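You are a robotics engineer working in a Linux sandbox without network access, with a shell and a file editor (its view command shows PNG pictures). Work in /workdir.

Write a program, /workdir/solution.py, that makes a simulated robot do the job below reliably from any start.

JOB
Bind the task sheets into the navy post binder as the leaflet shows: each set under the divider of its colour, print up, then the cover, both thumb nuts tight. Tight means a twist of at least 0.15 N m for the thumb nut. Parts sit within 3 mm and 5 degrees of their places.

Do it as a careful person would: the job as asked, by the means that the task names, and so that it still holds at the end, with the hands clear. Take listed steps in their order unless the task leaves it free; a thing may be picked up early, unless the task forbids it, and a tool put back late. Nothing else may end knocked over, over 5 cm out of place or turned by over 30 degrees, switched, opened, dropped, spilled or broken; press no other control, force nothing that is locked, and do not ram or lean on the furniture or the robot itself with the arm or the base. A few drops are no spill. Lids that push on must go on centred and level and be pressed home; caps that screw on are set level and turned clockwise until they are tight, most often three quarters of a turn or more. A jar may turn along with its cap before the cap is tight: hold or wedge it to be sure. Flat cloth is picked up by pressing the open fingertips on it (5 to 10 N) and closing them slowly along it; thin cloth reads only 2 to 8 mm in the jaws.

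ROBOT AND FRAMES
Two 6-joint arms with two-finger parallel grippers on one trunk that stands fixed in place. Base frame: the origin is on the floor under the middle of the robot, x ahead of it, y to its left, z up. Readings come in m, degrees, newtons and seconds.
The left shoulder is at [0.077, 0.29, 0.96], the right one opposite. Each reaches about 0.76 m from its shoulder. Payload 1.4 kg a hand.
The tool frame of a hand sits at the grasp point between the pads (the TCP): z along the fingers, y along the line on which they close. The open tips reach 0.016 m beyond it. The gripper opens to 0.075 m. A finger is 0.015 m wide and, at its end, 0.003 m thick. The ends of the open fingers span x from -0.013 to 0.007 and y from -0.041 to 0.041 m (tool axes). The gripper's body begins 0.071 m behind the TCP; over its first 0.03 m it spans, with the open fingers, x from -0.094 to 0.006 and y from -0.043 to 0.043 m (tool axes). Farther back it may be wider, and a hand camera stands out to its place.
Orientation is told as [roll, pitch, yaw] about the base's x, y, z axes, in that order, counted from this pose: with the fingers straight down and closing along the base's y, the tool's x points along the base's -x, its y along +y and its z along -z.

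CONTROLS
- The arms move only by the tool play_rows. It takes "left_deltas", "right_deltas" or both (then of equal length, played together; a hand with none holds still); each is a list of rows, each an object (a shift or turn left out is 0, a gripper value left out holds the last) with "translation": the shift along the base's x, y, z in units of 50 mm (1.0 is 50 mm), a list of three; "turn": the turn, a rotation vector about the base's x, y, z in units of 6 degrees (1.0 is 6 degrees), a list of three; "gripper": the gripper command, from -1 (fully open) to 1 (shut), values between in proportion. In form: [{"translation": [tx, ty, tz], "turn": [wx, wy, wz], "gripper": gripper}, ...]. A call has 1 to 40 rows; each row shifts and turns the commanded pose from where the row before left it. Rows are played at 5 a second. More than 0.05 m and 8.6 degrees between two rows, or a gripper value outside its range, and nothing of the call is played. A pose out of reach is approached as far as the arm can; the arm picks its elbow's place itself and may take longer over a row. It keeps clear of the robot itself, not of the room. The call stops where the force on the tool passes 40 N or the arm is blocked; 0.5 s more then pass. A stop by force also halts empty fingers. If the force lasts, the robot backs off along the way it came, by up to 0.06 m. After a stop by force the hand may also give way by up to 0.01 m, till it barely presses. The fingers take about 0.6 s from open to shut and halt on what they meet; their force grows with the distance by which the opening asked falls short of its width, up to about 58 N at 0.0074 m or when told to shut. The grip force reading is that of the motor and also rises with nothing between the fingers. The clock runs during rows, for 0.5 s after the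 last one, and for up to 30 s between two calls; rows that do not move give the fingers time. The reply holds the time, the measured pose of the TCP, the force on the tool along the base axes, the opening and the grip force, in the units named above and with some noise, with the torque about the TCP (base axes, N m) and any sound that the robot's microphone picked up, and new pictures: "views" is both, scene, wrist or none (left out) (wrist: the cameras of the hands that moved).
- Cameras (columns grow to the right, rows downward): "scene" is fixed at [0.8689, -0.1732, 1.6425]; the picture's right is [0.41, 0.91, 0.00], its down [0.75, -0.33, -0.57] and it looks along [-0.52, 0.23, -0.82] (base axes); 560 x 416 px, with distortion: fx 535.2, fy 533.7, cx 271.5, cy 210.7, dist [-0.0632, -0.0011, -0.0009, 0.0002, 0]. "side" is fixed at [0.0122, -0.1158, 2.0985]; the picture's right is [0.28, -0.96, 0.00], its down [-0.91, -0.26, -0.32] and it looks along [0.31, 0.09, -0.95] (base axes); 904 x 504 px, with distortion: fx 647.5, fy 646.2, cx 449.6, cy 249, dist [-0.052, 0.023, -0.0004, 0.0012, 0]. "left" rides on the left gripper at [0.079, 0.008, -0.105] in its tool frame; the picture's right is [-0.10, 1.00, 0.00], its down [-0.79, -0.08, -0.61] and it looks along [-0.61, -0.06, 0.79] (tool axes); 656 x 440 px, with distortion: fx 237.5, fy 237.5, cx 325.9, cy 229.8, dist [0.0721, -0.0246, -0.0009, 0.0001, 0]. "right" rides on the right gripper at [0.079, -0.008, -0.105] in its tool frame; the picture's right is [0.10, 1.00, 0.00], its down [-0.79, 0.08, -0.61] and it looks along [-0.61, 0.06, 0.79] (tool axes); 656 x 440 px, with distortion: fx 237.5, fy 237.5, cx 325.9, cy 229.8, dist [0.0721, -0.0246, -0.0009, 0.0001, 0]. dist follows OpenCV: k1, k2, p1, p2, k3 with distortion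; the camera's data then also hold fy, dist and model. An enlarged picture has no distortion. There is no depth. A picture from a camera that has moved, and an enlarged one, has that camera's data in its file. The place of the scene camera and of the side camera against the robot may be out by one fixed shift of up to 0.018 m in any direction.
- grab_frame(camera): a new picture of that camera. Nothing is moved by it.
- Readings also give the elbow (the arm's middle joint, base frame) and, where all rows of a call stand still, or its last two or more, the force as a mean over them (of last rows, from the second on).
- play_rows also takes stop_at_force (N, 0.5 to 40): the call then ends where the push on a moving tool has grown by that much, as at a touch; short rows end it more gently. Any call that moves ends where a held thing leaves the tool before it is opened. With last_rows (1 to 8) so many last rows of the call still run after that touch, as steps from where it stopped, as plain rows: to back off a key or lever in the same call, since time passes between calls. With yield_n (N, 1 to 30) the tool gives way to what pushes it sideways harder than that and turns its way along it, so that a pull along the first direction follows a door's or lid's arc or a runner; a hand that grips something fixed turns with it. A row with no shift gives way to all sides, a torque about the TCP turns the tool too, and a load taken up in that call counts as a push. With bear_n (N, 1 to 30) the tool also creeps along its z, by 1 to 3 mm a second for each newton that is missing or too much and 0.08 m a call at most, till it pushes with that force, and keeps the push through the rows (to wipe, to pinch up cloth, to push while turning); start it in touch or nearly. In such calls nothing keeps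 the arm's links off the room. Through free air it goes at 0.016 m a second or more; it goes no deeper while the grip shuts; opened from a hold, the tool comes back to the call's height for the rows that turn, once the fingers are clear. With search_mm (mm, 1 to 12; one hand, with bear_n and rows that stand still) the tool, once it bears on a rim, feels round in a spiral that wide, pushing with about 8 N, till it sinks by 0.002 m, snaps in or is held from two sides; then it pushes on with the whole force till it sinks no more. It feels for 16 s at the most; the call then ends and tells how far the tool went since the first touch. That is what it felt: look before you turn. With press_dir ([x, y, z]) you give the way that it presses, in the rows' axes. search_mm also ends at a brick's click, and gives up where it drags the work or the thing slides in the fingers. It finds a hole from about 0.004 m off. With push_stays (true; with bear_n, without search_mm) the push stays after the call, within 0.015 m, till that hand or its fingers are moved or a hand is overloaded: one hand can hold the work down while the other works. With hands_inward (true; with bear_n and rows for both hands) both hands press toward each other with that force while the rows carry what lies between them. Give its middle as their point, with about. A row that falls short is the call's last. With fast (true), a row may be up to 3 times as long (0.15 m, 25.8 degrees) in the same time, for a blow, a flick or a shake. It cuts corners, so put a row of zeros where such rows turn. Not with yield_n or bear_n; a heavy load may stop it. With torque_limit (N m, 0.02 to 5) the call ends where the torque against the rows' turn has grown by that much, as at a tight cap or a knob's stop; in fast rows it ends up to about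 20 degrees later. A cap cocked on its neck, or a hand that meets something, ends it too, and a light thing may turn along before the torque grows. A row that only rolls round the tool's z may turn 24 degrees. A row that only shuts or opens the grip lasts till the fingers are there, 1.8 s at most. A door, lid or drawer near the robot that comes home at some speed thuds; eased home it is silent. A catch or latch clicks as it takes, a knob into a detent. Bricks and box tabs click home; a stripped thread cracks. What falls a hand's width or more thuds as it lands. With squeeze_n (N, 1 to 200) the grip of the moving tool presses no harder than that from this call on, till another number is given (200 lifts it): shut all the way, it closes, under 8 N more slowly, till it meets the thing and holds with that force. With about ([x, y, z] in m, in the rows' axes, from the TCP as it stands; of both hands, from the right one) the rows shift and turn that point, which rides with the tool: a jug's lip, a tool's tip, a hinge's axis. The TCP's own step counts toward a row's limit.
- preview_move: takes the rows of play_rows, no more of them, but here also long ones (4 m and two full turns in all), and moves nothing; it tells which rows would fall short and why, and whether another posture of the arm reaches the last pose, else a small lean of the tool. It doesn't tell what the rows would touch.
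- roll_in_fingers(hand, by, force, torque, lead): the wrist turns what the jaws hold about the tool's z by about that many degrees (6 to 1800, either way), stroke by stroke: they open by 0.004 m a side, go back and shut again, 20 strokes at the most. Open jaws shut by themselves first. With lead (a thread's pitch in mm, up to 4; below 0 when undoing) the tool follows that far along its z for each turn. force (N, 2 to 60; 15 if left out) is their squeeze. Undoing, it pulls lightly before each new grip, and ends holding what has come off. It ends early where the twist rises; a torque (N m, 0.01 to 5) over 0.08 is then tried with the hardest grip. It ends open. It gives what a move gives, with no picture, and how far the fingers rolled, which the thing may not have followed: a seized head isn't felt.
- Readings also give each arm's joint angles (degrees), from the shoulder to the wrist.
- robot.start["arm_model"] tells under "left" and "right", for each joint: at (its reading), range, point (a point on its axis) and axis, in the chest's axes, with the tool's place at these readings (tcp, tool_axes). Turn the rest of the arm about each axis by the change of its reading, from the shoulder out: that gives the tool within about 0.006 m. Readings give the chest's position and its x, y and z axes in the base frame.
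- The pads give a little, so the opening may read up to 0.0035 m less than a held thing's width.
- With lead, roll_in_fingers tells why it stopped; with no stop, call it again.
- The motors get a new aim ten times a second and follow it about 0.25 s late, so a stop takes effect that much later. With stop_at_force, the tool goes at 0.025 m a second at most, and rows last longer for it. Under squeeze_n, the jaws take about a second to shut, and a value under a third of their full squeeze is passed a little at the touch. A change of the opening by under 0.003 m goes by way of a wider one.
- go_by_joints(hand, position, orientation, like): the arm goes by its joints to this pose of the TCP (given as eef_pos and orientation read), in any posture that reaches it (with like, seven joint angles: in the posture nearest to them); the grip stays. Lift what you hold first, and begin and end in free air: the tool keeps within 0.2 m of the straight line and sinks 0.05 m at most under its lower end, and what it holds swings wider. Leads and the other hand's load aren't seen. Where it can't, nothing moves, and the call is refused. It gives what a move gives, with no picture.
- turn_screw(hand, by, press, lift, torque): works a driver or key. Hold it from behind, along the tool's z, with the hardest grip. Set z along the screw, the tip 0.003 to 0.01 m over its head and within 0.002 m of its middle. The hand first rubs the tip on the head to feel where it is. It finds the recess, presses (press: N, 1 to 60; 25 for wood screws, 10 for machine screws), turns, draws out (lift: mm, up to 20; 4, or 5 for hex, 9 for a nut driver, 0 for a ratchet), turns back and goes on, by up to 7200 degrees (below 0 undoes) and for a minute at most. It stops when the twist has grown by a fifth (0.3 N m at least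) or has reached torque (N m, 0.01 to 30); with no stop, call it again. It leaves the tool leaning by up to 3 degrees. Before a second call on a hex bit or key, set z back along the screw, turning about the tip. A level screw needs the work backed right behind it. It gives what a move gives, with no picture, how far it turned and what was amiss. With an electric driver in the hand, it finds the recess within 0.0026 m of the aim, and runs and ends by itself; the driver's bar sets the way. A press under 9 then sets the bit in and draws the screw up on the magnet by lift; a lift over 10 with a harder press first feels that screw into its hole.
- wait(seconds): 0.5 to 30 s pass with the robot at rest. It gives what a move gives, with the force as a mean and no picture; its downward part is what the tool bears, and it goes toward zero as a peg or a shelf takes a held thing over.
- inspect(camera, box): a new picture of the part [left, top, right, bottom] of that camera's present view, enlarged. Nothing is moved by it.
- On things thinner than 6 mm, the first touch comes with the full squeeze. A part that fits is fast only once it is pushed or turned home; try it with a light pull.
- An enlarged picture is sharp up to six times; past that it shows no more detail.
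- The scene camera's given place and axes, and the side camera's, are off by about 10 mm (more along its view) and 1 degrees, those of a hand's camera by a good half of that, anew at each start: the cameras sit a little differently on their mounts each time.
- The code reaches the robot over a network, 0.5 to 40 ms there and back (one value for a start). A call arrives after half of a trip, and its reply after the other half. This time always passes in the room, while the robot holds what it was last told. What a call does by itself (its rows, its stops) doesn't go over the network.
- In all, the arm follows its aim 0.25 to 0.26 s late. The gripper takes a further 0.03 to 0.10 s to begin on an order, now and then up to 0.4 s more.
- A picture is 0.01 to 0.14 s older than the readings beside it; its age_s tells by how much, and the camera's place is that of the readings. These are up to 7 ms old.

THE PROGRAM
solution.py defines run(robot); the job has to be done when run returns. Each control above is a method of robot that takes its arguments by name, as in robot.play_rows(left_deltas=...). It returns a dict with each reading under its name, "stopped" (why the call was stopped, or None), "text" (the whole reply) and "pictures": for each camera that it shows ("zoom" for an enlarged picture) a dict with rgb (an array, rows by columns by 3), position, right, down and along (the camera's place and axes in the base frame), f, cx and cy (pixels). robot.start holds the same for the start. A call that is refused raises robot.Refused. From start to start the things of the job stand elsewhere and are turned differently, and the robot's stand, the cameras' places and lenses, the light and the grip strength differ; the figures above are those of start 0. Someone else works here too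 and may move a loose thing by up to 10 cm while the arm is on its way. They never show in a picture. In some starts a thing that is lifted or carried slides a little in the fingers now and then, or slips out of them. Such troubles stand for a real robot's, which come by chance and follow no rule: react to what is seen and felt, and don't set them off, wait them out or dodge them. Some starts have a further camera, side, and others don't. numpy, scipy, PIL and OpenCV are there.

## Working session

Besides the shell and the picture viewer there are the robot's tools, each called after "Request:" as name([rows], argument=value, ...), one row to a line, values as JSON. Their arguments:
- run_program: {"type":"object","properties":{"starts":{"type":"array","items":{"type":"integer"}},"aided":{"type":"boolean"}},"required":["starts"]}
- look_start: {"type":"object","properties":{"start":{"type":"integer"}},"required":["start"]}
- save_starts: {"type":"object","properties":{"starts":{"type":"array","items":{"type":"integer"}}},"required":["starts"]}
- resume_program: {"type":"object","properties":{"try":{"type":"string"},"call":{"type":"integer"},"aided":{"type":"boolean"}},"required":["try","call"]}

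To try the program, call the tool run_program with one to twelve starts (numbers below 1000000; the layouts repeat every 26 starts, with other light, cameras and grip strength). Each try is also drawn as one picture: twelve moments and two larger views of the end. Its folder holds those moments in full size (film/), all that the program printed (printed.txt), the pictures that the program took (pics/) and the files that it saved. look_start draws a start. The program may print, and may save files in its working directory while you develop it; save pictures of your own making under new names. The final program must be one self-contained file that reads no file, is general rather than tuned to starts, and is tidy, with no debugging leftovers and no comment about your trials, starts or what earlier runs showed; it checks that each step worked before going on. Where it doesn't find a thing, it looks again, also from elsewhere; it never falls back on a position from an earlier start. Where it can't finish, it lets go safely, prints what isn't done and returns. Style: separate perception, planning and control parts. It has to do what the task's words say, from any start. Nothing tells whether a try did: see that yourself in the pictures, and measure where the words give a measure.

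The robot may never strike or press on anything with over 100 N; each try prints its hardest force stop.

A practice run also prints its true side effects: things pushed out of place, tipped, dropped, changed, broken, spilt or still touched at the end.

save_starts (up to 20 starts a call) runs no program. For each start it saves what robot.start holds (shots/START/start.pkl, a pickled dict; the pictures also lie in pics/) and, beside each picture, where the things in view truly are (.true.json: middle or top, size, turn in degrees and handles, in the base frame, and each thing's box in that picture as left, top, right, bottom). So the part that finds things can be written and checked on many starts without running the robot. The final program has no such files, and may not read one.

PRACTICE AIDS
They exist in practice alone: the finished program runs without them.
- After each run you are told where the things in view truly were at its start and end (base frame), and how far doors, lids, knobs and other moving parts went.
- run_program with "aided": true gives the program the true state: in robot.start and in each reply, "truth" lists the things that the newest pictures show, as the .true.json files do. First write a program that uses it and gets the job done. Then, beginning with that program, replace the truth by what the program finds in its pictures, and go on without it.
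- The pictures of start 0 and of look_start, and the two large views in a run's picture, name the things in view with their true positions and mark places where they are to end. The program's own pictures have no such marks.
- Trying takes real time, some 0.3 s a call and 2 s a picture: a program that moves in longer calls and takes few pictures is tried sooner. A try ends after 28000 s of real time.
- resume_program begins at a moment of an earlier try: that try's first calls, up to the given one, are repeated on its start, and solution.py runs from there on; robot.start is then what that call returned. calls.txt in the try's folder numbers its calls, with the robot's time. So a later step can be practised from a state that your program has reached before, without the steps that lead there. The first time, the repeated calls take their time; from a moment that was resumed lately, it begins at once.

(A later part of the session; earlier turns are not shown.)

```bash
cd /workdir/dev; cat src/55_task.py
```

```text
SHEET_OPENING = 0.016
SHEET_PITCH = 8 * DEG      # the fore edge rides higher than the holes, for the gripper's body to clear the desk


def edge_grasp(sheet, hand, along, tilt, rolled=False, depth=0.006):
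    """A tool's pose in a sheet's frame: the right hand's on the fore edge, the left hand's on the spine."""
    edge = shift(sheet.fore, 0, 0) if hand == "right" else shift(sheet.spine, 0, 0) @ turn(0, 0, np.pi)
    square = frame(np.array([[0.0, 0.0, -1.0], [-1.0, 0.0, 0.0], [0.0, 1.0, 0.0]]))
    return edge @ shift(-depth, along, 0) @ square @ turn(0, -tilt, 0) @ turn(0, 0, np.pi * rolled)


def edge_grasps(sheet, hand, depth=0.006):
    places = ((-0.04, 30), (0.0, 0), (0.04, -30), (0.0, 30), (0.0, -30), (-0.06, 45), (0.06, -45))
    return [edge_grasp(sheet, hand, along, tilt * DEG, rolled, depth) for along, tilt in places for rolled in (False, True)]


def filing_grasp(sheet):
    return edge_grasps(sheet, "right")[0]


def sheet_exit(scene, hand):
    """Tool poses that take a sheet that has just been gripped up to where it is free of the sorter."""
    room, tool, sorter = Room(scene, hand, alone=True), scene.pose(hand), scene.pose("sorter")
    first = shift(0, 0, 0.04) @ tool
    ways = grid([0.05, 0.08, 0.12, 0.16, 0.18, 0.2], [0.0, 0.03, 0.06, 0.09], np.array([0, -10, -20, 10]) * DEG)
    for up, back, swing in sorted(ways, key=lambda way: way[0] + way[1] + 0.15 * abs(way[2])):
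        end = shift(*tool[:3, 3] + [0, 0, up] - back * sorter[:3, 0]) @ turn(*swing * sorter[:3, 1]) @ frame(tool[:3, :3])
        joints = room.reach(end, room.here, TRANSIT_CLEARANCE)
        if joints is None:
            continue
        load = move(end, room.load[:, :3]) + np.array([0.03, 0.06, 0.09])[:, None, None] * sorter[:3, 1]
        if (min(box_distance(load, *solid).min() for solid in room.solids) > TRANSIT_CLEARANCE
                and room.line([first, end], room.here) is not None):
            return first, end
    return (first,)


def over_posts(height, back=0.0):
    """A carried sheet's pose in the binder's frame, with its holes so high over the desk."""
    return shift(back, 0, height) @ turn(0, -SHEET_PITCH, 0)


def filing_ease(room, binder, grasp=filing_grasp(SHEETS[0])):
    """Below zero if the right arm has little room to lay a sheet that it holds so into a binder that stands so."""
    ease, joints = np.inf, None
    for height, back in ((0.028, 0), (0.028, 0.05), (0.07, 0.04)):
        joints = room.arm.solve(binder @ over_posts(height, back) @ grasp, joints)
        if joints is None:
            return -1.0
        ease = min(ease, room.slack(joints) / (10 * DEG), (room.clearance(joints) - 0.008) / 0.025)
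    return ease


def filing_room(scene):
    return Room(scene, "right", without=("desk", "binder"), opening=0.01, empty=True, alone=True)


def binder_suits(scene):
    room, binder = filing_room(scene), scene.pose("binder")
    ease = filing_ease(room, binder)
    if ease < -0.3 or plate_gap(scene, [binder @ PLATE_MIDDLE])[0] < 0:
        return False
    return ease > 0.1 or ease > filing_ease(room, binder_place(scene) @ inverse(PLATE_MIDDLE)) - 0.3


def grasp_suits(scene, sheet):
    """Whether the sheet in the right hand is held well enough to be laid into the binder."""
    room, binder, grasp = filing_room(scene), scene.pose("binder"), scene.pose("right", sheet.name)
    bite = -box_distance(move(grasp, [0, 0, TIP_Z]), np.eye(4), (sheet.body[0] - [0, 0, 1], sheet.body[1] + [0, 0, 1]))
    return bite > 0.007 and filing_ease(room, binder, grasp) > min(0.0, filing_ease(room, binder)) - 0.15


def plate_gap(scene, middles):
    """For poses of the plate's middle: its least distance from the things on the desk and from the desk's edge."""
    half = (PLATE[1] - PLATE[0]) / 2
    rim = np.array([p for p in grid(np.linspace(-1, 1, 12), np.linspace(-1, 1, 15), [1.0]) if np.abs(p[:2]).max() == 1])
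    points = np.array([move(pose, rim * half) for pose in middles])
    gaps = [box_distance(points, *solid).min(1) for solid in scene.solids(without=("desk", "binder"))]
    return np.min(gaps + [np.array([pose[0, 3] for pose in middles]) - scene.front - 0.08], 0)


def desk_steps(stops):
    """Short steps (x, y, yaw) from stop to stop."""
    return [a + (b - a) * share for a, b in zip(stops, stops[1:])
            for share in np.linspace(0, 1, int(np.linalg.norm((b - a) * [1, 1, 0.12]) / 0.015) + 2)[1:]]


def binder_place(scene):
    """The best place on the desk for the middle of the binder."""
    room, middle, now = filing_room(scene), (scene.front + scene.back) / 2, yaw_of(scene.pose("binder"))

    def merit(place):
        (x, y, yaw), pose = place, on_desk(*place)
        ease = min(filing_ease(room, pose @ inverse(PLATE_MIDDLE)), (plate_gap(scene, [pose])[0] - 0.01) / 0.02, 1)
        return ease - 0.1 * abs(wrap(yaw - now)) - abs(x - middle) - 0.5 * abs(y - 0.38)

    best = max(grid(middle + np.array([-0.04, -0.02, 0, 0.02]), np.arange(0.26, 0.47, 0.04),
                    np.arange(-120, -59, 15) * DEG), key=merit)
    return on_desk(*max(best + grid([-0.01, 0, 0.01], [-0.02, 0, 0.02], [-5 * DEG, 0, 5 * DEG]), key=merit))


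def binder_way(scene):
    """Poses along which the binder's middle gets to a place that suits the right arm."""
    start, goal, middle = scene.pose("binder") @ PLATE_MIDDLE, binder_place(scene), (scene.front + scene.back) / 2
    ways = []
    for x, y, laps in grid(middle + np.array([-0.05, -0.025, 0]), np.arange(0.2, 0.47, 0.05), [0, 1]):
        angle = wrap(yaw_of(goal) - yaw_of(start))
        angle -= laps * np.sign(angle) * 2 * np.pi
        for early, late in ((0, 1), (0.5, 0.5), (0, 0.5)):
            stops = np.array([[*start[:2, 3], 0], [x, y, early * angle], [x, y, late * angle], [*goal[:2, 3], angle]])
            way = [on_desk(sx, sy, yaw_of(start) + yaw) for sx, sy, yaw in desk_steps(stops)]
            ways.append((len(way) + 400 * np.maximum(0, 0.012 - plate_gap(scene, way)).sum(), way))
    return min(ways, key=lambda pair: pair[0])[1]


POST_OPENING = 0.026


def post_stroke(scene, way):
    """The grasp of a post, in the binder's frame, that gets farthest along a way, and how many steps it gets."""
    room, binder = Room(scene, "left", without=("desk", "binder"), opening=POST_OPENING), scene.pose("binder")
    strokes = []
    for post, yaw, tilt in itertools.product(POSTS, np.arange(-120, 121, 20) * DEG, np.array([0, 15, 30]) * DEG):
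        height = min(stack_top(scene.bound) + 0.008 + 0.008 * np.sin(tilt), POST_TOP - 0.006)
        pose = upright(*move(binder, post + [0, 0, height]), yaw, tilt) @ shift(0, 0, -TIP_Z)
        joints = room.reach(pose, clearance=0.008)
        if joints is None or room.reach(shift(0, 0, 0.07) @ pose, joints, 0.008) is None:
            continue
        grasp = inverse(binder) @ pose
        steps, ease = room.extent([middle @ inverse(PLATE_MIDDLE) @ grasp for middle in way], 0.008, joints)
        if steps:
            strokes.append((steps + ease - tilt / (10 * DEG) + scene.whim(), grasp, steps))
    return max(strokes, key=lambda stroke: stroke[0])[1:] if strokes else (None, 0)


def stack_nudges(sheet):
    """Pushes, as two points each in the binder's frame, for a sheet that hangs: on its edges, or down between the posts."""
    edges = [([0.004, side * sheet.half_length], [0, side]) for side in (-1, 1)] + [([sheet.spine, 0], [-1, 0])]
    nudges = [(np.r_[np.add(edge, 0.018 * np.array(out)), THREAD_FOOT - 0.003], np.r_[edge, THREAD_FOOT - 0.005])
              for edge, out in edges]
    return nudges + [([0.003, 0, POST_TOP + 0.005], [0.003, 0, THREAD_FOOT - 0.004])]


def pushing_poses(scene, points):
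    """Poses of the shut left hand with its tips at two points and its rear away from the push, or None."""
    room, way = Room(scene, "left", without=("binder", "desk")), unit(points[1] - points[0])
    for tilt, yaw in grid(np.array([0, 15, 30]) * DEG, np.array([0, 30, -30, 60, -60, 90, -90, 120, -120]) * DEG):
        poses = [upright(*point, yaw, tilt) @ shift(0, 0, -TIP_Z) for point in points]
        path = room.visit([shift(0, 0, 0.05) @ poses[0], *poses]) if poses[0][:3, 0] @ way > -0.2 else None
        if path is not None and room.clearance(path).min() > 0.006:
            return poses
    return None


def is_threaded(scene, sheet):
    """Whether a sheet has come down print up with both holes over the posts."""
    pose = scene.pose(sheet.name, "binder")
    holes = move(pose, POSTS) - POSTS
    return pose[2, 2] > 0.9 and np.abs(holes[:, :2]).max() < 3 * MM and holes[:, 2].max() < POST_TOP - 2 * MM


@dataclass
class Pick:
    """How a hand takes a fallen sheet by an edge. The poses are the tool's, in the sheet's frame."""
    hand: str
    grasp: np.ndarray
    opening: float
    beside: np.ndarray
    under: np.ndarray      # the lower finger is under the edge
    raised: np.ndarray     # the sheet has been hinged up to the slope of the fingers


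def hook(sheet, hand, grasp, dip):
    """A pick with the fingers sloping against the sheet by an angle: above zero from the side of its print."""
    near, far, out = (sheet.fore, sheet.spine, 1) if hand == "right" else (sheet.spine, sheet.fore, -1)
    hinge = shift(far, 0, 0) @ turn(0, -out * dip, 0) @ shift(-far, 0, 0)
    opening, edge = SHEET_OPENING + 0.03 * abs(np.sin(dip)), np.array([near, 0, 0])
    lift = np.sign(dip) * ((opening - sheet.thickness) / 2 - 0.004) * hinge[:3, 2]
    under = shift(*edge - move(hinge, edge) + lift) @ hinge @ grasp
    return Pick(hand, grasp, opening, shift(out * 0.05, 0, 0) @ under, under, hinge @ grasp)


def edge_pick(scene, sheet):
    """The best pick of a fallen sheet, or None if no finger fits under its long edges."""
    pose, picks = scene.pose(sheet.name), []
    for hand, depth, dip in itertools.product(HANDS, (0.006, -0.002), np.array([0, 12, 24, 36]) * DEG):
        room = Room(scene, hand, without=[sheet.name], alone=True)
        for index, grasp in enumerate(edge_grasps(sheet, hand, depth)):
            pick = hook(sheet, hand, grasp, dip * np.sign(pose[2, 2]))
            room.opening = pick.opening
            if room.hand_clearance(pose @ pick.under, pick.opening) < 1.5 * MM:
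                continue
            path = room.visit([pose @ pick.beside, pose @ pick.under, shift(0, 0, 0.04) @ pose @ pick.raised])
            if path is not None and (gaps := room.clearance(path)).min() > 1.5 * MM:
                ease = min(room.slack(path).min() / (8 * DEG), gaps[1] / 0.006, gaps[[0, 2]].min() / 0.012, 1)
                handy = 60 * depth - dip - 0.03 * index + 0.5 * (hand == "right" and index == 0)
                picks.append((ease + handy + scene.whim(), pick))
    return max(picks, key=lambda pair: pair[0])[1] if picks else None


PINCH_CORNER = 0.005     # x of the fingertips' square corner, in the tool's frame
PINCH_SQUEEZE = 15       # N; a harder grip rides up out of the hole
SPINE_HEIGHT, OVERHANG = 0.047, 0.045
PROPPED_YAW = -78 * DEG  # a sheet that points this way has its spine toward the left hand


def face_up(pose):
    """The frame of a lying sheet, turned over about its x if the print is down."""
    return pose if pose[2, 2] > 0 else pose @ turn(np.pi, 0, 0)


def pinch_width(sheet):
    return sheet.half_length - POSTS[1, 1] - HOLE_RADIUS


def hole_pinch(sheet, post, way):
    """A tool's pose on a lying sheet: one fingertip's corner at the top of a hole, the other past the short edge."""
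    side = np.sign(POSTS[post, 1])
    lean = turn(-side * (sheet.thickness - 1.5 * MM) / 2 / pinch_width(sheet), 0, 0)
    return (shift(*POSTS[post] + [0, 0, sheet.thickness / 2]) @ lean @ upright(0, 0, 0, (1 - way) * np.pi / 2, 35 * DEG)
            @ shift(-PINCH_CORNER, side * way * (pinch_width(sheet) / 2 + 0.005), -TIP_Z))


def prop_way(scene, sheet):
    """Poses along which a lying sheet is drawn, with its spine raised, until that overhangs the posts."""
    binder = scene.pose("binder")
    start = inverse(binder) @ face_up(scene.pose(sheet.name)) @ sheet.middle
    skew = np.clip(wrap(PROPPED_YAW - yaw_of(binder)), -25 * DEG, 25 * DEG)
    angle, along = wrap(yaw_of(start) - skew), np.array([np.cos(skew), np.sin(skew)])
    goal = (sheet.middle[0, 3] - sheet.spine - OVERHANG) * along
    if abs(angle) > 50 * DEG:
        turning = [[0.14, 0, skew + angle], [0.14, 0, skew]]
    else:
        turning = [[*goal + np.clip(np.linalg.norm(start[:2, 3] - goal) / 2, 0, 0.07) * along, skew]]
    stops = np.array([[*start[:2, 3], skew + angle], *turning, [*goal, skew]])
    raised = inverse(sheet.middle) @ shift(0, 0, SPINE_HEIGHT) @ turn(0, 12 * DEG, 0)
    return [binder @ shift(x, y, 0) @ turn(0, 0, yaw) @ raised for x, y, yaw in [stops[0], *desk_steps(stops)]]


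def pinch_stroke(scene, sheet, way):
    """The hole pinch that gets farthest along a way, and how many steps it gets."""
    room = Room(scene, "left", without=("desk", "binder", sheet.name), opening=FULL_OPENING, alone=True)
    lies, strokes = face_up(scene.pose(sheet.name)), []
    for post, side in itertools.product((0, 1), (1, -1)):
        grasp = hole_pinch(sheet, post, side)
        steps, ease = room.extent([lies @ grasp] + [pose @ grasp for pose in way], 0.006)
        if steps > 2:
            strokes.append((steps + ease + 3 * scene.whim(), grasp, steps - 1))
    return max(strokes, key=lambda stroke: stroke[0])[1:] if strokes else (None, 0)


HANDOVER_OPENING = 0.034


def meeting(scene, sheet, giver, grasps):
    """A pose in the air at which a carried sheet can change hands, and the first of some grasps that can take it."""
    held = scene.pose(giver, sheet.name)
    giving = Room(scene, giver, alone=True)
    taking = Room(scene, OTHER[giver], opening=HANDOVER_OPENING, alone=True)
    places = grid([0.36, 0.42, 0.48], [0.05, 0.15, -0.05], [1.1, 1.16], np.array([-80, -100, -120]) * DEG,
                  np.array([0, -30, 150, 180]) * DEG)
    poses = [shift(x, y, z) @ turn(0, 0, yaw) @ turn(roll, 0, 0) @ inverse(sheet.middle) for x, y, z, yaw, roll in places]
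    given = [(ease, pose) for pose in poses if (ease := giving.ease([pose @ held, pose @ held @ shift(0, 0, -0.05)])) > 0]
    for grasp in grasps:
        eases = [min(1.0, ease, taking.ease([pose @ grasp, pose @ grasp @ shift(0, 0, -0.07)])) for ease, pose in given]
        if max(eases, default=0) > 0.15:
            return given[np.argmax(eases)][1], grasp
    raise Trouble(f"there is no place to hand the {sheet.name} over")


def waiting_pose(scene):
    """Joint angles at which the right hand keeps its sheet clear of the binder."""
    room, name = Room(scene, "right", alone=True), scene.held["right"]
    held = inverse(SHEET_NAMED[name].middle) @ scene.pose("right", name)
    for z, y, x, yaw in grid([1.02, 1.1], [-0.05, 0.03, 0.1], [0.38, 0.44], np.array([-70, -90, -110]) * DEG):
        if (joints := room.reach(shift(x, y, z) @ turn(0, 0, yaw) @ held, clearance=TRANSIT_CLEARANCE)) is not None:
            return joints
    raise Trouble("the right hand has no place to wait")


def laying_pose(scene, hand):
    """A tool pose at which a carried sheet slopes down to the free desk, with its far edge about to touch."""
    sheet = SHEET_NAMED[scene.held[hand]]
    room, held = Room(scene, hand, without=["desk"], alone=True), scene.pose(hand, sheet.name)
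    far, out = (sheet.spine, 1) if hand == "right" else (sheet.fore, -1)
    ys = scene.pose("sorter")[1, 3] + np.array([0.27, 0.32, 0.23, 0.4, 0.5])
    for slope, y, yaw, roll in grid(np.array([14, 25]) * DEG, ys, np.array([-90, -110, -70]) * DEG, [0, np.pi]):
        lies = on_desk((scene.front + scene.back) / 2, y, yaw) @ inverse(sheet.middle)
        pose = lies @ shift(far, 0, 0.006) @ turn(0, -out * slope, 0) @ shift(-far, 0, 0) @ turn(roll, 0, 0) @ held
        if all(room.reach(shift(0, 0, height) @ pose, clearance=0.003) is not None for height in (0, 0.04)):
            return pose
    raise Trouble(f"there is no place to lay the {sheet.name} down")


def taker_grasps(sheet, hand):
    """The grasps by which a hand takes a sheet from the other, the most useful first."""
    grasps = edge_grasps(sheet, hand)
    return [grasps[i] for i in ((0, 3, 2) if hand == "right" else (5, 13, 4))]


NUT_OPENING = 0.042
STROKE_OPENING = 0.035
NUT_APPROACH = 0.05
STROKE_TILT = np.arctan(ROLL_AXIS_X / WRIST_Z)     # the wrist stands still over the nut while the hand turns


def nut_grasp(yaw, tilt=0.0):
    """The tool's pose in a nut's frame, with the fingertips a little past the middle of its wheel."""
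    return upright(0, 0, (NUT_HEIGHT - NUT_WHEEL) / 2, yaw, tilt) @ shift(0, 0, 0.0035 - TIP_Z)


def nut_ease(room, pose):
    """Below zero if a hand cannot come down to a tool pose at a nut and shut there."""
    tips = min(room.hand_clearance(pose, opening) for opening in (NUT_OPENING, 2 * NUT_RADIUS)) / 0.002
    path = room.visit([shift(0, 0, 0.006) @ pose, pose @ shift(0, 0, -NUT_APPROACH)]) if tips > -0.6 else None
    if path is None:
        return -1.0
    path = np.linspace(*path, 4)
    return min(1.0, tips, (room.clearance(path).min() - 0.001) / 0.005, room.slack(path).min() / (8 * DEG))


def fit_to_screw(grasp):
    """Whether a nut that is held so can be set on a post in view of the hand's camera."""
    return grasp[2, 2] < -0.8 and grasp[2, 0] < 0.15 and abs(grasp[2, 1]) < 0.2


def nut_pick(scene, name):
    """The hand that is to take a nut and its grasp, or None."""
    nut, picks = scene.pose(name), []
    for hand in HANDS:
        room = Room(scene, hand, without=[name], opening=NUT_OPENING, alone=True)
        for yaw, tilt in grid(np.arange(0, 360, 15) * DEG, np.array([0, 15, 30, 45, 60, 75, -20, -40, -60]) * DEG):
            pose = nut @ nut_grasp(yaw, tilt)
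            if pose[2, 2] > -0.65 or abs(pose[2, 1]) > 0.4:
                continue
            short = np.clip(0.002 - room.hand_clearance(pose, NUT_OPENING), 0, 0.003)
            grasp = nut_grasp(yaw, tilt) @ shift(0, 0, -short)
            if (ease := nut_ease(room, nut @ grasp)) > -0.6:
                direct = hand == "left" and fit_to_screw(grasp) and ease > 0
                handy = STROKE_TILT if hand == "left" else 30 * DEG
                awkward = 2 * abs(tilt - handy) + 3 * abs(pose[2, 1]) + 0.1 * abs(yaw_of(pose @ FINGERS_DOWN))
                picks.append((ease + 4 * min(ease, 0) + 2 * direct - awkward - 150 * short + scene.whim(), hand, grasp))
    return max(picks, key=lambda pick: pick[0])[1:] if picks else None


def nut_stop(scene, hand, name):
    """A level, free place for a carried nut to be set down, from which the left hand can take it squarely."""
    room, grasp = Room(scene, hand, opening=NUT_OPENING, empty=True, alone=True), scene.pose(hand, name)
    left = Room(scene, "left", opening=NUT_OPENING, empty=True, alone=True)
    around = grid([-0.018, 0, 0.018], [-0.018, 0, 0.018], [0.004])
    solids, stops = scene.solids(without=["desk"]), []
    for x, y in grid(scene.front + np.geomspace(0.02, 0.15, 8), np.arange(-0.09, 0.25, 0.03)):
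        foot = np.array([x, y, scene.support([x, y, 0])])
        if (foot[2] > DESK_Z + 0.01 or any(scene.support(foot + offset) != foot[2] for offset in around)
                or min(box_distance(foot + around, *solid).min() for solid in solids) < 0.002):
            continue
        lies = shift(*foot) @ shift(0, 0, NUT_HEIGHT / 2)
        onward = max(nut_ease(left, lies @ nut_grasp(yaw * DEG, STROKE_TILT)) for yaw in (-60, -20, 20))
        for yaw in np.arange(-20, 101, 30) * DEG * (1 if hand == "right" else -1) if onward > 0 else ():
            place = lies @ turn(0, 0, yaw - yaw_of(grasp @ FINGERS_DOWN))
            ease = min(onward, nut_ease(room, place @ grasp))
            if ease > 0:
                stops.append((ease + min(x - scene.front, 0.06) / 0.05 - 30 * (foot[2] - DESK_Z), place))
    if not stops:
        raise Trouble("there is no place to set a nut down")
    return max(stops, key=lambda stop: stop[0])[1]


def nut_on_post(post, height):
    """A nut's pose in the binder's frame, with its foot so high over a post's tip."""
    return shift(*POSTS[post]) @ shift(0, 0, POST_TOP + NUT_HEIGHT / 2 + height)


def nut_stroke(scene, name, nut, grasp, longest):
    """Angles about a nut's axis, falling, through which the left hand can turn it."""
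    room = Room(scene, "left", without=("binder", "desk", name), opening=NUT_OPENING, empty=True)
    angles = np.arange(180, -180, -10) * DEG - yaw_of(nut @ grasp @ FINGERS_DOWN)
    for clearance in (0.012, 0.003):
        runs, joints = [[]], None
        for angle in angles:
            joints = room.reach(nut @ turn(0, 0, angle) @ grasp, joints, clearance)
            if joints is None:
                runs.append([])
            else:
                runs[-1].append(angle)
        run = max(runs, key=len)
        if len(run) > 10:
            break
    if len(run) < 5:
        raise Trouble("the left hand has no room to turn the thumb nut")
    spare = max(0, len(run) - 1 - round(longest / (10 * DEG)))
    return run[spare // 2:len(run) - (spare + 1) // 2]
```

```bash
cd /workdir/dev; cat src/70_job.py | head -330
```

```text
# =============================================================================================
# The job
# =============================================================================================

REST = {"left": upright(0.32, 0.60, 1.03, tilt=30 * DEG), "right": upright(0.30, -0.44, 1.03, tilt=30 * DEG)}
TIGHTENING = 0.23   # N m at which a stroke ends; the job asks for 0.15


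class Job:
    def __init__(self, robot):
        self.scene = Scene(robot.start)
        self.belief = self.scene.belief
        self.eyes = Eyes(robot, self.scene)
        self.hands = {name: Hand(robot, self.scene, name) for name in HANDS}
        self.left, self.right = self.hands["left"], self.hands["right"]
        self.tight = set()    # posts whose nut is tight

    def do(self):
        self.persist(self.survey)
        for sheet in SHEETS:
            self.persist(self.bind_sheet, sheet, tries=6)
        self.rest(self.right)
        for post in (1, 0):
            self.persist(self.fasten, post, tries=6)
        self.persist(self.fasten, 1)

    def persist(self, step, *arguments, tries=3):
        for self.scene.setbacks in range(tries):
            try:
                return step(*arguments)
            except Trouble as trouble:
                if self.scene.setbacks == tries - 1:
                    raise
                print(f"Trying again: {trouble}.")
                self.back_off()

    def back_off(self):
        for hand in self.hands.values():
            if hand.room().clearance(hand.room().here) < TRANSIT_CLEARANCE:
                if not self.scene.held[hand.name]:
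                    hand.open(hand.opening + 0.012)
                with suppress(Trouble):
                    hand.rise(0.04)

    def undone(self):
        return ([f"the {sheet.name} is not bound" for sheet in SHEETS[self.scene.bound:]]
                + [f"the nut of post {post + 1} is not tight" for post in (0, 1) if post not in self.tight])

    def finish(self):
        for hand in self.hands.values():
            for step in (self.let_go, lambda hand: hand.rise(0.05), self.rest):
                with suppress(Trouble, self.eyes.robot.Refused):
                    step(hand)

    def let_go(self, hand):
        """Put what a hand carries down on the desk."""
        name = self.scene.held[hand.name]
        if name in self.scene.nuts:
            self.set_down_nut(hand)
        elif name:
            pose = laying_pose(self.scene, hand.name)
            hand.go_to(shift(0, 0, 0.04) @ pose)
            hand.slide(pose, speed=0.04)
            hand.open(SHEET_OPENING)
            self.belief.hang(name, None, spread(0.02, 10 * DEG))
            hand.slide(shift(*-0.05 * unit(pose[:3, 2] * [1, 1, 0])) @ pose, speed=0.04)

    # ----- looking -----

    def rest(self, hand):
        if np.linalg.norm((hand.pose - REST[hand.name])[:3, 3]) > 0.02:
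            hand.go_to(REST[hand.name])

    def look_at(self, hand, point, **options):
        """Bring a hand's camera to bear on a point, and tell if that could be done."""
        for joints in itertools.islice(viewpoints(self.scene, hand.name, point, **options), 3):
            try:
                path = hand.room().route(joints)
            except Trouble:
                continue
            hand.travel(joints, path)
            return True
        return False

    def find(self, hand, name):
        """Look for the sorter or the binder: from here, where the fixed cameras see it, then along the desk."""
        see = self.eyes.find_sorter if name == "sorter" else self.eyes.find_binder
        if see(hand.name):
            return
        side = 1 if hand is self.left else -1
        for yaw, y in ((0, 0.2), (30, 0.4), (-30, 0.0), (15, 0.3)):
            hint = self.eyes.hint(name)
            point = np.array([0.42, side * y, DESK_Z]) if hint is None else hint
            if self.look_at(hand, point, distance=0.34, yaws=(yaw, yaw / 2, 0, -yaw)) and see(hand.name):
                return
        raise Trouble(f"the {name} is not to be found")

    def see_binder(self, *details):
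        """Measure the binder with the left camera; if it is not where it was, find it and return False."""
        if self.eyes.binder("left", self.eyes.look("left", *details)):
            return True
        self.find(self.left, "binder")
        return False

    def survey(self):
        scene, eyes = self.scene, self.eyes
        for hand in HANDS:
            eyes.fingers(hand)
        self.find(self.left, "sorter")
        scene.clutter = scene.pose("sorter")[1, 3] + 0.04
        self.find(self.left, "binder")
        spans = []
        for yaw in (-40, 40):
            self.look_at(self.left, (scene.pose("binder") @ PLATE_MIDDLE)[:3, 3], yaws=(yaw, yaw / 2, 0))
            pictures = eyes.look("left", eyes.round_posts(0.02))
            if not eyes.binder("left", pictures):
                raise Trouble("the binder is not where it was")
            eyes.sorter("left", pictures[:1])
            spans.append(eyes.desk("left", pictures[0]))
            fronts, backs = ([span[i] for span in spans if span[i] is not None] for i in (0, 1))
            scene.front = max(fronts, default=scene.pose("sorter")[0, 3] + SORTER_BASE[0][0] - 0.03)
            scene.back = min(backs, default=scene.pose("sorter")[0, 3] + SORTER_BASE[1][0] + 0.03)
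            list(eyes.find_nuts("left", pictures[0], tries=2))
        eyes.fingers("left")
        for yaw in (0, 40):
            self.look_at(self.right, scene.pose("sorter")[:3, 3] + [0, -0.05, 0.1], yaws=(yaw, yaw / 2, 0))
            if not eyes.sorter("right", eyes.look("right")):
                self.find(self.right, "sorter")
        eyes.fingers("right")

    # ----- the binder -----

    def turn_binder(self):
        """Take the binder by a post and slide it to where the right hand can lay sheets into it."""
        hand, scene = self.left, self.scene
        if scene.held["right"]:
            self.right.travel(waiting_pose(scene))
        else:
            self.rest(self.right)
        way = binder_way(scene)
        while way:
            grasp, steps = post_stroke(scene, way)
            if grasp is None:
                raise Trouble("the binder's posts are out of reach")
            hand.open(POST_OPENING)
            hand.go_to(shift(0, 0, 0.07) @ scene.pose("binder") @ grasp)
            for height in (0.035, 0.0):
                if not self.see_binder():
                    return
                hand.slide(shift(0, 0, height) @ scene.pose("binder") @ grasp)
            hand.settle(scene.pose("binder") @ grasp, within=1 * MM)
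            if not hand.shut(2 * MM, 6.5 * MM):
                hand.open(POST_OPENING)
                hand.rise(0.07)
                self.find(hand, "binder")
                raise Trouble("the fingers missed the post")
            held = inverse(PLATE_MIDDLE) @ grasp
            stopped = hand.try_slide(*[shift(0, 0, 1.5 * MM) @ middle @ held for middle in way[:steps]], speed=0.1)
            binder = hand.pose @ inverse(grasp)
            self.belief.place("binder", on_desk(*binder[:2, 3], yaw_of(binder)), lying(0.008, 6 * DEG))
            hand.open(POST_OPENING)
            hand.rise(0.07)
            self.look_at(hand, (scene.pose("binder") @ PLATE_MIDDLE)[:3, 3])
            if not self.see_binder() or stopped:
                return
            way = way[steps:]

    def watch_posts(self):
        """See to it that the binder suits the right hand and that the left camera looks at its posts."""
        scene = self.scene
        for _ in range(6):
            if not binder_suits(scene):
                self.turn_binder()
                continue
            posts = move(scene.pose("binder"), [0.02, 0.01, 0.03])
            if np.linalg.norm(move(self.eyes.place_of("left"), 0.3 * GAZE) - posts) < 0.025:
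                return
            if self.look_at(self.left, posts, distance=0.3):
                self.see_binder(self.eyes.round_posts())
        raise Trouble("the binder does not get to a place where it can be filled")

    # ----- the sheets -----

    def bind_sheet(self, sheet):
        scene, index = self.scene, SHEETS.index(sheet)
        if scene.bound == index and sheet not in scene.filed and sheet.name not in scene.held.values():
            self.recover_sheet(sheet)
        if sheet in scene.filed:
            self.watch_posts()
            self.take_sheet(sheet)
        if scene.bound == index:
            self.present_sheet(sheet)
            self.thread(sheet)
            self.release_sheet(sheet)
        self.flatten(sheet)

    def take_sheet(self, sheet):
        hand, scene = self.right, self.scene
        grasp = filing_grasp(sheet)
        hand.open(SHEET_OPENING)
        hand.go_to(shift(0, 0, 0.055) @ scene.pose(sheet.name) @ grasp)
        pictures = self.eyes.look("right")
        if not self.eyes.sorter("right", pictures):
            self.find(hand, "sorter")
            raise Trouble("the sorter is not where it was")
        self.eyes.sheet("right", sheet, pictures, share=0.6)
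        hand.slide(shift(0, 0, 0.03) @ scene.pose(sheet.name) @ grasp)
        hand.slide(scene.pose(sheet.name) @ grasp)
        hand.settle(scene.pose(sheet.name) @ grasp, within=1.5 * MM)
        if not hand.shut(sheet.thickness - 1.7 * MM, sheet.thickness + 1.5 * MM):
            scene.filed.remove(sheet)
            raise Trouble(f"the fingers missed the {sheet.name}")
        hand.carry(sheet.name, spread((2 * MM, 2 * MM, 1 * MM), 2 * DEG))
        scene.filed.remove(sheet)
        hand.slide(*sheet_exit(scene, "right"), speed=0.09)

    def present_sheet(self, sheet):
        """Bring the carried sheet under the left camera and see how it sits; if it sits badly, take it anew."""
        hand, scene = self.right, self.scene
        for _ in range(4):
            if scene.held["left"]:
                self.hand_over(sheet, self.left)
            self.watch_posts()
            if grasp_suits(scene, sheet):
                hand.go_to(scene.pose("binder") @ over_posts(0.065, 0.035) @ scene.pose("right", sheet.name))
                pictures = self.see_sheet(sheet, 7 * MM, back=0.035)
                if not self.eyes.binder("left", pictures):
                    hand.travel(waiting_pose(scene))
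                    self.find(self.left, "binder")
                    continue
            if grasp_suits(scene, sheet):
                return
            self.hand_over(sheet, hand)
        raise Trouble(f"the {sheet.name} does not get over the posts")

    def see_sheet(self, sheet, slide=0.7 * MM, back=0.0):
        pictures = self.eyes.look("left", self.eyes.round_posts(back))
        if not self.eyes.carried_sheet("left", sheet, pictures, slide):
            raise Trouble(f"the {sheet.name} is not seen in the hand")
        return pictures

    def hole_miss(self, sheet):
        """Where the lower rims of a sheet's holes are from the posts' tips, in the binder's axes."""
        holes = move(self.scene.pose(sheet.name, "binder"), POSTS - [0, 0, sheet.thickness / 2])
        return holes - POSTS - [0, 0, POST_TOP]

    def steer(self, sheet, height, gain=1.0):
        """Move the carried sheet's holes toward a place so high over the posts' tips."""
        aim = self.scene.pose("binder") @ over_posts(POST_TOP + sheet.thickness / 2 + height)
        self.right.slide(between(self.right.pose, aim @ self.scene.pose("right", sheet.name), gain))

    def thread(self, sheet):
        """Lower the carried sheet in small steps until both posts are through its holes."""
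        self.steer(sheet, 0.010)
        self.see_sheet(sheet)
        pressed = 0
        for _ in range(26):
            miss = self.hole_miss(sheet)
            aside, height = np.linalg.norm(miss[:, :2], axis=1).max(), miss[:, 2].mean()
            if height < -5.5 * MM or pressed > 9:
                break
            sink = height > 4 * MM or aside < 0.9 * MM or height < -2 * MM
            pressed += bool(sink and height < 1.5 * MM)
            self.steer(sheet, height - 3 * MM * sink, gain=0.75)
        self.see_sheet(sheet)
        miss = self.hole_miss(sheet)
        if miss[:, 2].max() > -2.5 * MM or np.abs(miss[:, :2]).max() > 4 * MM:
            self.right.rise(0.012 + 0.003 * pressed)
            self.belief.loosen("binder", spread((3 * MM, 3 * MM, 0), (0, 0, 2 * DEG)))
            raise Trouble(f"the {sheet.name} does not go onto the posts")

    def release_sheet(self, sheet):
        hand, scene = self.right, self.scene
        hand.open(sheet.thickness + 0.008)
        self.belief.place(sheet.name, bound_pose(scene.bound), spread(1 * MM, 1 * DEG), "binder")
        self.belief.loosen("binder", spread((2 * MM, 2 * MM, 0), (0, 0, 1 * DEG)))
        scene.bound += 1
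        hand.slide(shift(*scene.pose("binder")[:3, :3] @ [0.05, 0, 0.004]) @ hand.pose, speed=0.04)
        hand.rise(0.03)

    def flatten(self, sheet):
        """See that the last sheet lies flat on the posts, and nudge it off their ledges if it hangs."""
        nudges = itertools.cycle(stack_nudges(sheet))
        for attempt in range(7):
            self.watch_posts()
            hang = self.eyes.top_sheet("left", self.eyes.look("left", self.eyes.round_posts()))
            if hang is None:
                self.find(self.left, "binder")
            elif hang < min(2.0 + 0.3 * attempt, 3.0) * MM:
                return
            else:
                self.nudge_stack(*next(nudges))
        raise Trouble(f"the {sheet.name} does not lie flat on the posts")

    def nudge_stack(self, start, end):
        """Push with the left fingertips from one point to another, in the binder's frame."""
        hand, binder = self.left, self.scene.pose("binder")
        self.rest(self.right)
        hand.shut()
        poses = pushing_poses(self.scene, move(binder, [start, end]))
        if poses is not None:
            hand.go_to(shift(0, 0, 0.035) @ poses[0])
            hand.slide(poses[0])
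            hand.settle(poses[0], within=1.5 * MM, tries=2)
            hand.slide(poses[1], speed=0.02)
            hand.slide(poses[0], shift(0, 0, 0.05) @ poses[0])
            self.belief.loosen("binder", spread((4 * MM, 4 * MM, 0), (0, 0, 3 * DEG)))
        hand.open(NUT_OPENING)

    # ----- a sheet that has slid or fallen -----

    def recover_sheet(self, sheet):
        """Find a sheet that has fallen. Unless it is back in its slot or on the posts, get it into a hand."""
        scene = self.scene
        for _ in range(5):
            self.find_sheet(sheet)
            if sheet in scene.filed:
                return
            if is_threaded(scene, sheet):
                scene.fallen, scene.bound = [], scene.bound + 1
                return
            if pick := edge_pick(scene, sheet):
                return self.lift_sheet(sheet, pick)
            self.prop_sheet(sheet)
        raise Trouble(f"the {sheet.name} cannot be picked up")

    def find_sheet(self, sheet):
        """Look for a sheet where it was last, where the fixed cameras see it, then along the desk."""
        scene, eyes = self.scene, self.eyes
        before = scene.pose(sheet.name)
```

```bash
cd /workdir/dev; cat src/70_job.py | tail -n +331
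```

```text
        last = (before @ sheet.middle)[:3, 3]
        for hand in self.hands.values():
            hand.open(max(hand.opening, SHEET_OPENING))
        scene.fallen = []
        self.rest(self.right)
        if abs(move(inverse(scene.pose("sorter")), last)[1] - sheet.slot) < 0.03 and self.in_slot(sheet):
            return
        self.rest(self.left)
        for yaw, y in ((0, None), (-30, None), (30, None), (0, 0.35), (-30, 0.1), (0, -0.25)):
            point = eyes.hint(sheet.name) if y is None else np.array([(scene.front + scene.back) / 2, y, DESK_Z])
            point = np.r_[last[:2], DESK_Z] if point is None else point
            hand = self.left if point[1] > scene.pose("sorter")[1, 3] - 0.05 else self.right
            self.rest(self.hands[OTHER[hand.name]])
            if self.look_at(hand, point, distance=0.32, yaws=(yaw, yaw - 25, yaw + 25, yaw - 50, yaw + 50)):
                if eyes.find_fallen(hand.name, sheet, before):
                    return
        if not self.in_slot(sheet):
            raise Trouble(f"the {sheet.name} is not to be found")

    def in_slot(self, sheet):
        """See whether a sheet has dropped back into its slot."""
        scene, last = self.scene, self.scene.pose(sheet.name)
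        self.belief.place(sheet.name, sheet.in_sorter, IN_SLOT + spread((2 * MM, 0.02, 2 * MM), 2 * DEG), "sorter")
        scene.filed.append(sheet)
        self.look_at(self.right, move(scene.pose(sheet.name), [0.1, 0, 0]))
        if self.eyes.sheet("right", sheet, self.eyes.look("right"), share=0.7):
            return True
        scene.filed.remove(sheet)
        self.belief.place(sheet.name, last, spread(0.05, 30 * DEG))
        self.rest(self.right)
        return False

    def prop_sheet(self, sheet):
        """Pinch a sheet that lies flat between a hole and its short edge, and draw its spine onto the posts' tips."""
        hand, scene, eyes = self.left, self.scene, self.eyes
        grasp, steps = pinch_stroke(scene, sheet, prop_way(scene, sheet))
        if grasp is None:
            raise Trouble(f"the {sheet.name} lies out of reach")

        def tool(height):
            return face_up(scene.pose(sheet.name)) @ shift(0, 0, height) @ grasp

        hole = POSTS[int(grasp[1, 3] > 0)]
        self.rest(self.right)
        hand.open(pinch_width(sheet) + 0.007)
        hand.go_to(tool(0.04))
        for height in (0.012, 0.003):
            around = move(face_up(scene.pose(sheet.name)), hole + grid([-0.02, 0.02], [-0.02, 0.02], [0, 0.02]))
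            if not eyes.fallen("left", sheet, around):
                raise Trouble(f"the {sheet.name} is not where it was")
            hand.slide(tool(height))
        hand.settle(tool(0.002), move(inverse(grasp), hole), within=0.4 * MM, tries=6)
        hand.slide(tool(-0.005), speed=0.02)
        if not hand.shut(pinch_width(sheet) - 3 * MM, pinch_width(sheet) + 2 * MM, PINCH_SQUEEZE):
            raise Trouble(f"the fingertip missed the hole of the {sheet.name}")
        way = prop_way(scene, sheet)
        hand.try_slide(*[pose @ grasp for pose in way[:steps]], speed=0.05)
        holes = (hand.pose @ inverse(grasp))[:3, 3]
        rests = DESK_Z + POST_TOP + 0.006 if steps >= len(way) else scene.support(holes)
        hand.try_slide(shift(0, 0, rests + sheet.thickness - holes[2]) @ hand.pose, speed=0.03)
        hand.open(FULL_OPENING)
        self.belief.place(sheet.name, hand.pose @ inverse(grasp), spread(0.02, 10 * DEG))
        hand.rise(0.04)

    def take_hold(self, hand, sheet, grasp):
        if not hand.shut(sheet.thickness - 1.7 * MM, sheet.thickness + 1.5 * MM):
            raise Trouble(f"the fingers missed the {sheet.name}")
        self.belief.place(sheet.name, inverse(grasp), spread((4 * MM, 4 * MM, 1 * MM), 2 * DEG), hand.name)
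        self.scene.held[hand.name] = sheet.name

    def lift_sheet(self, sheet, pick):
        """Get a finger under an edge of a fallen sheet, hinge the sheet up into the jaws and lift it."""
        hand, scene = self.hands[pick.hand], self.scene
        self.rest(self.hands[OTHER[pick.hand]])
        hand.open(pick.opening)
        hand.go_to(scene.pose(sheet.name) @ pick.beside)
        if not self.eyes.fallen(hand.name, sheet):
            raise Trouble(f"the {sheet.name} is not where it was")
        lies = scene.pose(sheet.name)
        hand.settle(lies @ between(pick.beside, pick.under, 0.45), within=1 * MM)
        hand.slide(lies @ pick.under, speed=0.04)
        hand.settle(lies @ pick.under, within=1.5 * MM, tries=2)
        hand.shut(squeeze=20)
        scene.fallen = []
        hand.slide(lies @ pick.raised, speed=0.04)
        self.take_hold(hand, sheet, pick.grasp)
        hand.slide(*sheet_exit(scene, hand.name))

    def hand_over(self, sheet, giver):
        scene, taker = self.scene, self.hands[OTHER[giver.name]]
        pose, grasp = meeting(scene, sheet, giver.name, taker_grasps(sheet, taker.name))
        self.rest(taker)
        taker.open(HANDOVER_OPENING)
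        giver.go_to(pose @ scene.pose(giver.name, sheet.name))
        if self.look_at(taker, (scene.pose(sheet.name) @ sheet.middle)[:3, 3], distance=0.25):
            self.eyes.carried_sheet(taker.name, sheet, self.eyes.look(taker.name), 6 * MM)
        taker.go_to(scene.pose(sheet.name) @ grasp @ shift(0, 0, -0.07))
        taker.slide(scene.pose(sheet.name) @ grasp)
        taker.settle(scene.pose(sheet.name) @ grasp, within=1.5 * MM)
        self.take_hold(taker, sheet, grasp)
        giver.open(HANDOVER_OPENING)
        giver.slide(giver.pose @ shift(0, 0, -0.05))

    # ----- the nuts -----

    def fasten(self, post):
        scene = self.scene
        if post not in scene.screwed:
            name = scene.held["left"] or self.fetch_nut()
            self.seat_nut(name, post)
        self.tight.discard(post)
        self.tighten(post)
        self.tight.add(post)

    def nut_places(self):
        """Where to look for a nut: where one was seen, where the fixed cameras suggest, then along the desk."""
        scene, eyes = self.scene, self.eyes
        yield from sorted((scene.pose(name)[:3, 3] for name in scene.loose_nuts()), key=lambda point: point[0] - point[1])
        for hand in self.hands.values():
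            self.rest(hand)
        spots = [spot for camera in eyes.fixed for spot in eyes.nut_spots(camera, eyes.look(camera)[0])]
        yield from (point for score, point in sorted(spots, key=lambda spot: -spot[0])[:3] if score > 0.7)
        for y in scene.pose("sorter")[1, 3] + np.array([0.17, -0.2, 0.35, 0.0, 0.6]):
            yield np.array([(scene.front + scene.back) / 2, y, DESK_Z])

    def find_nut(self):
        """A loose nut that has just been seen, the hand that is to take it, and its grasp."""
        scene, eyes = self.scene, self.eyes
        for point in self.nut_places():
            for hand in (self.left, self.right)[::1 if point[1] > -0.1 else -1]:
                self.rest(self.hands[OTHER[hand.name]])
                if self.look_at(hand, point, distance=0.25):
                    break
            for name in scene.loose_nuts():
                if np.linalg.norm((scene.pose(name)[:3, 3] - point)[:2]) < 0.03:
                    scene.nuts.remove(name)
            pictures = eyes.look(hand.name)
            eyes.sorter(hand.name, pictures)
            for name in eyes.find_nuts(hand.name, pictures[0], near=point):
                if pick := nut_pick(scene, name):
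                    return name, self.hands[pick[0]], pick[1]
        raise Trouble("no loose thumb nut is to be found within reach")

    def fetch_nut(self):
        """Get a nut into the left hand, if need be by way of a place where that hand can take it squarely."""
        scene = self.scene
        for _ in range(6):
            if scene.held["right"]:
                self.set_down_nut(self.right)
            name, hand, grasp = self.find_nut()
            self.rest(self.hands[OTHER[hand.name]])
            if not self.pick_nut(hand, name, grasp):
                continue
            seen = self.see_held_nut(hand, self.eyes.look(hand.name, self.eyes.round_nut(name)))
            if seen and hand is self.left and fit_to_screw(scene.pose("left", name)):
                return name
            self.set_down_nut(hand)
        raise Trouble("a thumb nut cannot be picked up")

    def pick_nut(self, hand, name, grasp):
        """Returns False if the nut does not lie as was thought."""
        scene, eyes = self.scene, self.eyes
        hand.open(NUT_OPENING)
        hand.go_to(scene.pose(name) @ grasp @ shift(0, 0, -NUT_APPROACH))
        for back in (0.018, 0.0):
            if not eyes.nut(hand.name, name):
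                hand.rise(0.03)
                return False
            hand.slide(scene.pose(name) @ grasp @ shift(0, 0, -back))
        hand.settle(scene.pose(name) @ grasp, within=1 * MM)
        if not hand.shut(0.019, 0.026):
            raise Trouble("the fingers missed the thumb nut")
        self.belief.place(name, inverse(grasp), spread(2 * MM, (4 * DEG, 4 * DEG, 0)), hand.name)
        scene.held[hand.name] = name
        hand.rise(0.04)
        return True

    def see_held_nut(self, hand, pictures):
        name = self.scene.held[hand.name]
        for sigma in (1.0, 4.0):
            self.belief.loosen(name, sigma * spread(1 * MM, (1.5 * DEG, 1.5 * DEG, 0)))
            if self.eyes.nut(hand.name, name, pictures):
                return True
        return False

    def set_down_nut(self, hand):
        scene, name = self.scene, self.scene.held[hand.name]
        place = nut_stop(scene, hand.name, name)
        hand.go_to(shift(0, 0, 0.04) @ place @ scene.pose(hand.name, name))
        self.see_held_nut(hand, self.eyes.look(hand.name))
        hand.slide(shift(0, 0, 0.006) @ place @ scene.pose(hand.name, name))
        hand.slide(shift(0, 0, -0.003) @ place @ scene.pose(hand.name, name), speed=0.03)
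        hand.open(NUT_OPENING)
        self.belief.hang(name, None, spread(0.006, (3 * DEG, 3 * DEG, 0)))
        hand.slide(hand.pose @ shift(0, 0, -NUT_APPROACH))

    def nut_miss(self, name, post):
        """Where a nut's foot is from a post's tip, in the binder's axes."""
        return move(self.scene.pose(name, "binder"), [0, 0, -NUT_HEIGHT / 2]) - POSTS[post] - [0, 0, POST_TOP]

    def seat_nut(self, name, post):
        """Lower the carried nut onto a post and give it a first turn."""
        hand, scene, eyes = self.left, self.scene, self.eyes
        angles = nut_stroke(scene, name, scene.pose("binder") @ nut_on_post(post, 0), scene.pose("left", name), 160 * DEG)

        def tool(height, aside=0.0):
            nut = scene.pose("binder") @ nut_on_post(post, height) @ turn(0, 0, angles[0])
            pose = nut @ scene.pose("left", name)
            return shift(*-aside * unit(pose[:3, 0] * [1, 1, 0])) @ pose

        def seated():
            pictures = eyes.look("left", eyes.round_nut(name))
            self.belief.loosen("binder", spread((1.5 * MM, 1.5 * MM, 0), (0, 0, 1 * DEG)))
            self.belief.loosen("left play", JOINT_PLAY / 2)
            seen = self.see_held_nut(hand, pictures) and eyes.binder("left", pictures)
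            miss = self.nut_miss(name, post) if seen else np.ones(3)
            return miss[2] < -1.7 * MM and np.linalg.norm(miss[:2]) < 2 * MM

        hand.go_to(tool(0.04, 0.008))
        for _ in range(4):
            hand.slide(tool(0.022, 0.008))
            around = grid([-0.018, 0.018], [-0.018, 0.018], [-0.018, 0.032])
            pictures = eyes.look("left", move(scene.pose("binder") @ nut_on_post(post, 0), around))
            if not (self.see_held_nut(hand, pictures) and fit_to_screw(scene.pose("left", name))):
                self.set_down_nut(hand)
                raise Trouble("the thumb nut does not sit well in the hand")
            if not (eyes.binder("left", pictures) and eyes.posts("left", pictures)):
                self.find(hand, "binder")
                raise Trouble("the post is not where it was")
            hand.slide(tool(0.008))
            pressed = 0
            for _ in range(20):
                miss = self.nut_miss(name, post)
                aside, height = np.linalg.norm(miss[:2]), miss[2]
                if height < -2.8 * MM or pressed > 3:
                    break
                sink = height > 4 * MM or aside < 0.7 * MM or height < -1 * MM
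                pressed += bool(sink and height < 1 * MM)
                hand.slide(between(hand.pose, tool(height - 3 * MM * sink), 0.75))
            if seated():
                scene.screwed[post] = name
                return self.stroke(post, angles, scene.pose(name)[:3, 3], press=2 * MM)
            hand.rise(0.015)
        raise Trouble("the thumb nut does not go onto its post")

    def stroke(self, post, angles, home, press=0.0):
        """Turn the gripped nut about its own axis and let it go. Returns the angle at which it got tight, or None."""
        hand, name = self.left, self.scene.screwed[post]
        axis, start = self.scene.pose(name)[:3, 3], hand.pose
        place = nut_on_post(post, self.nut_miss(name, post)[2])
        drift = np.clip(home - axis, -5 * MM, 5 * MM) * [1, 1, 0] - [0, 0, press]
        poses = [shift(*axis + share * drift) @ turn(0, 0, angle - angles[0]) @ shift(*-axis) @ start
                 for share, angle in zip(np.linspace(0, 1, len(angles)), angles)]
        try:
            stopped = hand.try_slide(*poses[1:], speed=0.3, torque_limit=TIGHTENING)
        finally:
            self.belief.place(name, place, spread((0.3 * MM, 0.3 * MM, 1 * MM), (1 * DEG, 1 * DEG, 0)), "binder")
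            self.belief.loosen("binder", spread((3 * MM, 3 * MM, 0), (0, 0, 5 * DEG)))
            hand.open(STROKE_OPENING)
        if stopped and "torque" not in stopped:
            raise Trouble(f"the left hand was {stopped}")
        return (np.pi / 4 - yaw_of(hand.pose @ inverse(start))) % (2 * np.pi) - np.pi / 4 if stopped else None

    def tighten(self, post):
        """Turn a nut stroke by stroke until it is down on the cover and stops a fresh stroke at once."""
        hand, scene = self.left, self.scene
        name = scene.screwed[post]
        home = scene.pose(name)[:3, 3]
        hand.open(STROKE_OPENING)

        def tool(angle):
            return shift(*scene.pose(name)[:3, 3]) @ nut_grasp(angle, STROKE_TILT)

        for _ in range(24):
            angles = nut_stroke(scene, name, shift(*scene.pose(name)[:3, 3]), nut_grasp(0, STROKE_TILT), 200 * DEG)
            angle = np.mean(angles) + wrap(yaw_of(hand.pose @ FINGERS_DOWN) - np.mean(angles))
            if np.linalg.norm((hand.pose - tool(angle))[:3, 3]) < 0.015:
                hand.slide(*map(tool, np.linspace(angle, angles[0], 12)[1:]), speed=0.3)
            else:
                hand.rise(0.03)
                hand.go_to(shift(0, 0, 0.035) @ tool(angles[0]))
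                self.see_screwed_nut(post)
                hand.slide(tool(angles[0]))
            self.see_screwed_nut(post)
            hand.settle(tool(angles[0]), within=1.2 * MM)
            if not hand.shut(0.019, 0.026):
                raise Trouble("the fingers missed the thumb nut")
            turned = self.stroke(post, angles, home)
            if turned is not None and turned < 35 * DEG:
                self.see_screwed_nut(post)
                if self.nut_miss(name, post)[2] + POST_TOP - POST_COLLAR - stack_top(scene.bound) > 2.8 * MM:
                    raise Trouble("the thumb nut sticks above the cover")
                return hand.rise(0.05)
        raise Trouble("the thumb nut does not get tight")

    def see_screwed_nut(self, post):
        scene, name = self.scene, self.scene.screwed[post]
        pictures = self.eyes.look("left")
        if not self.eyes.binder("left", pictures):
            self.left.rise(0.05)
            self.find(self.left, "binder")
            raise Trouble("the binder is not where it was")
        if not (self.eyes.nut("left", name, pictures) or self.eyes.nut("left", name)):
            del scene.screwed[post]
            self.belief.hang(name, None, spread(0.01, 10 * DEG))
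            raise Trouble("the thumb nut is not on its post")


def run(robot):
    job = Job(robot)
    try:
        job.do()
    except (Trouble, robot.Refused) as trouble:
        print(f"Stopped: {trouble}.")
    job.finish()
    print("Not done: " + "; ".join(job.undone()) + "." if job.undone() else "The binder is complete.")
```

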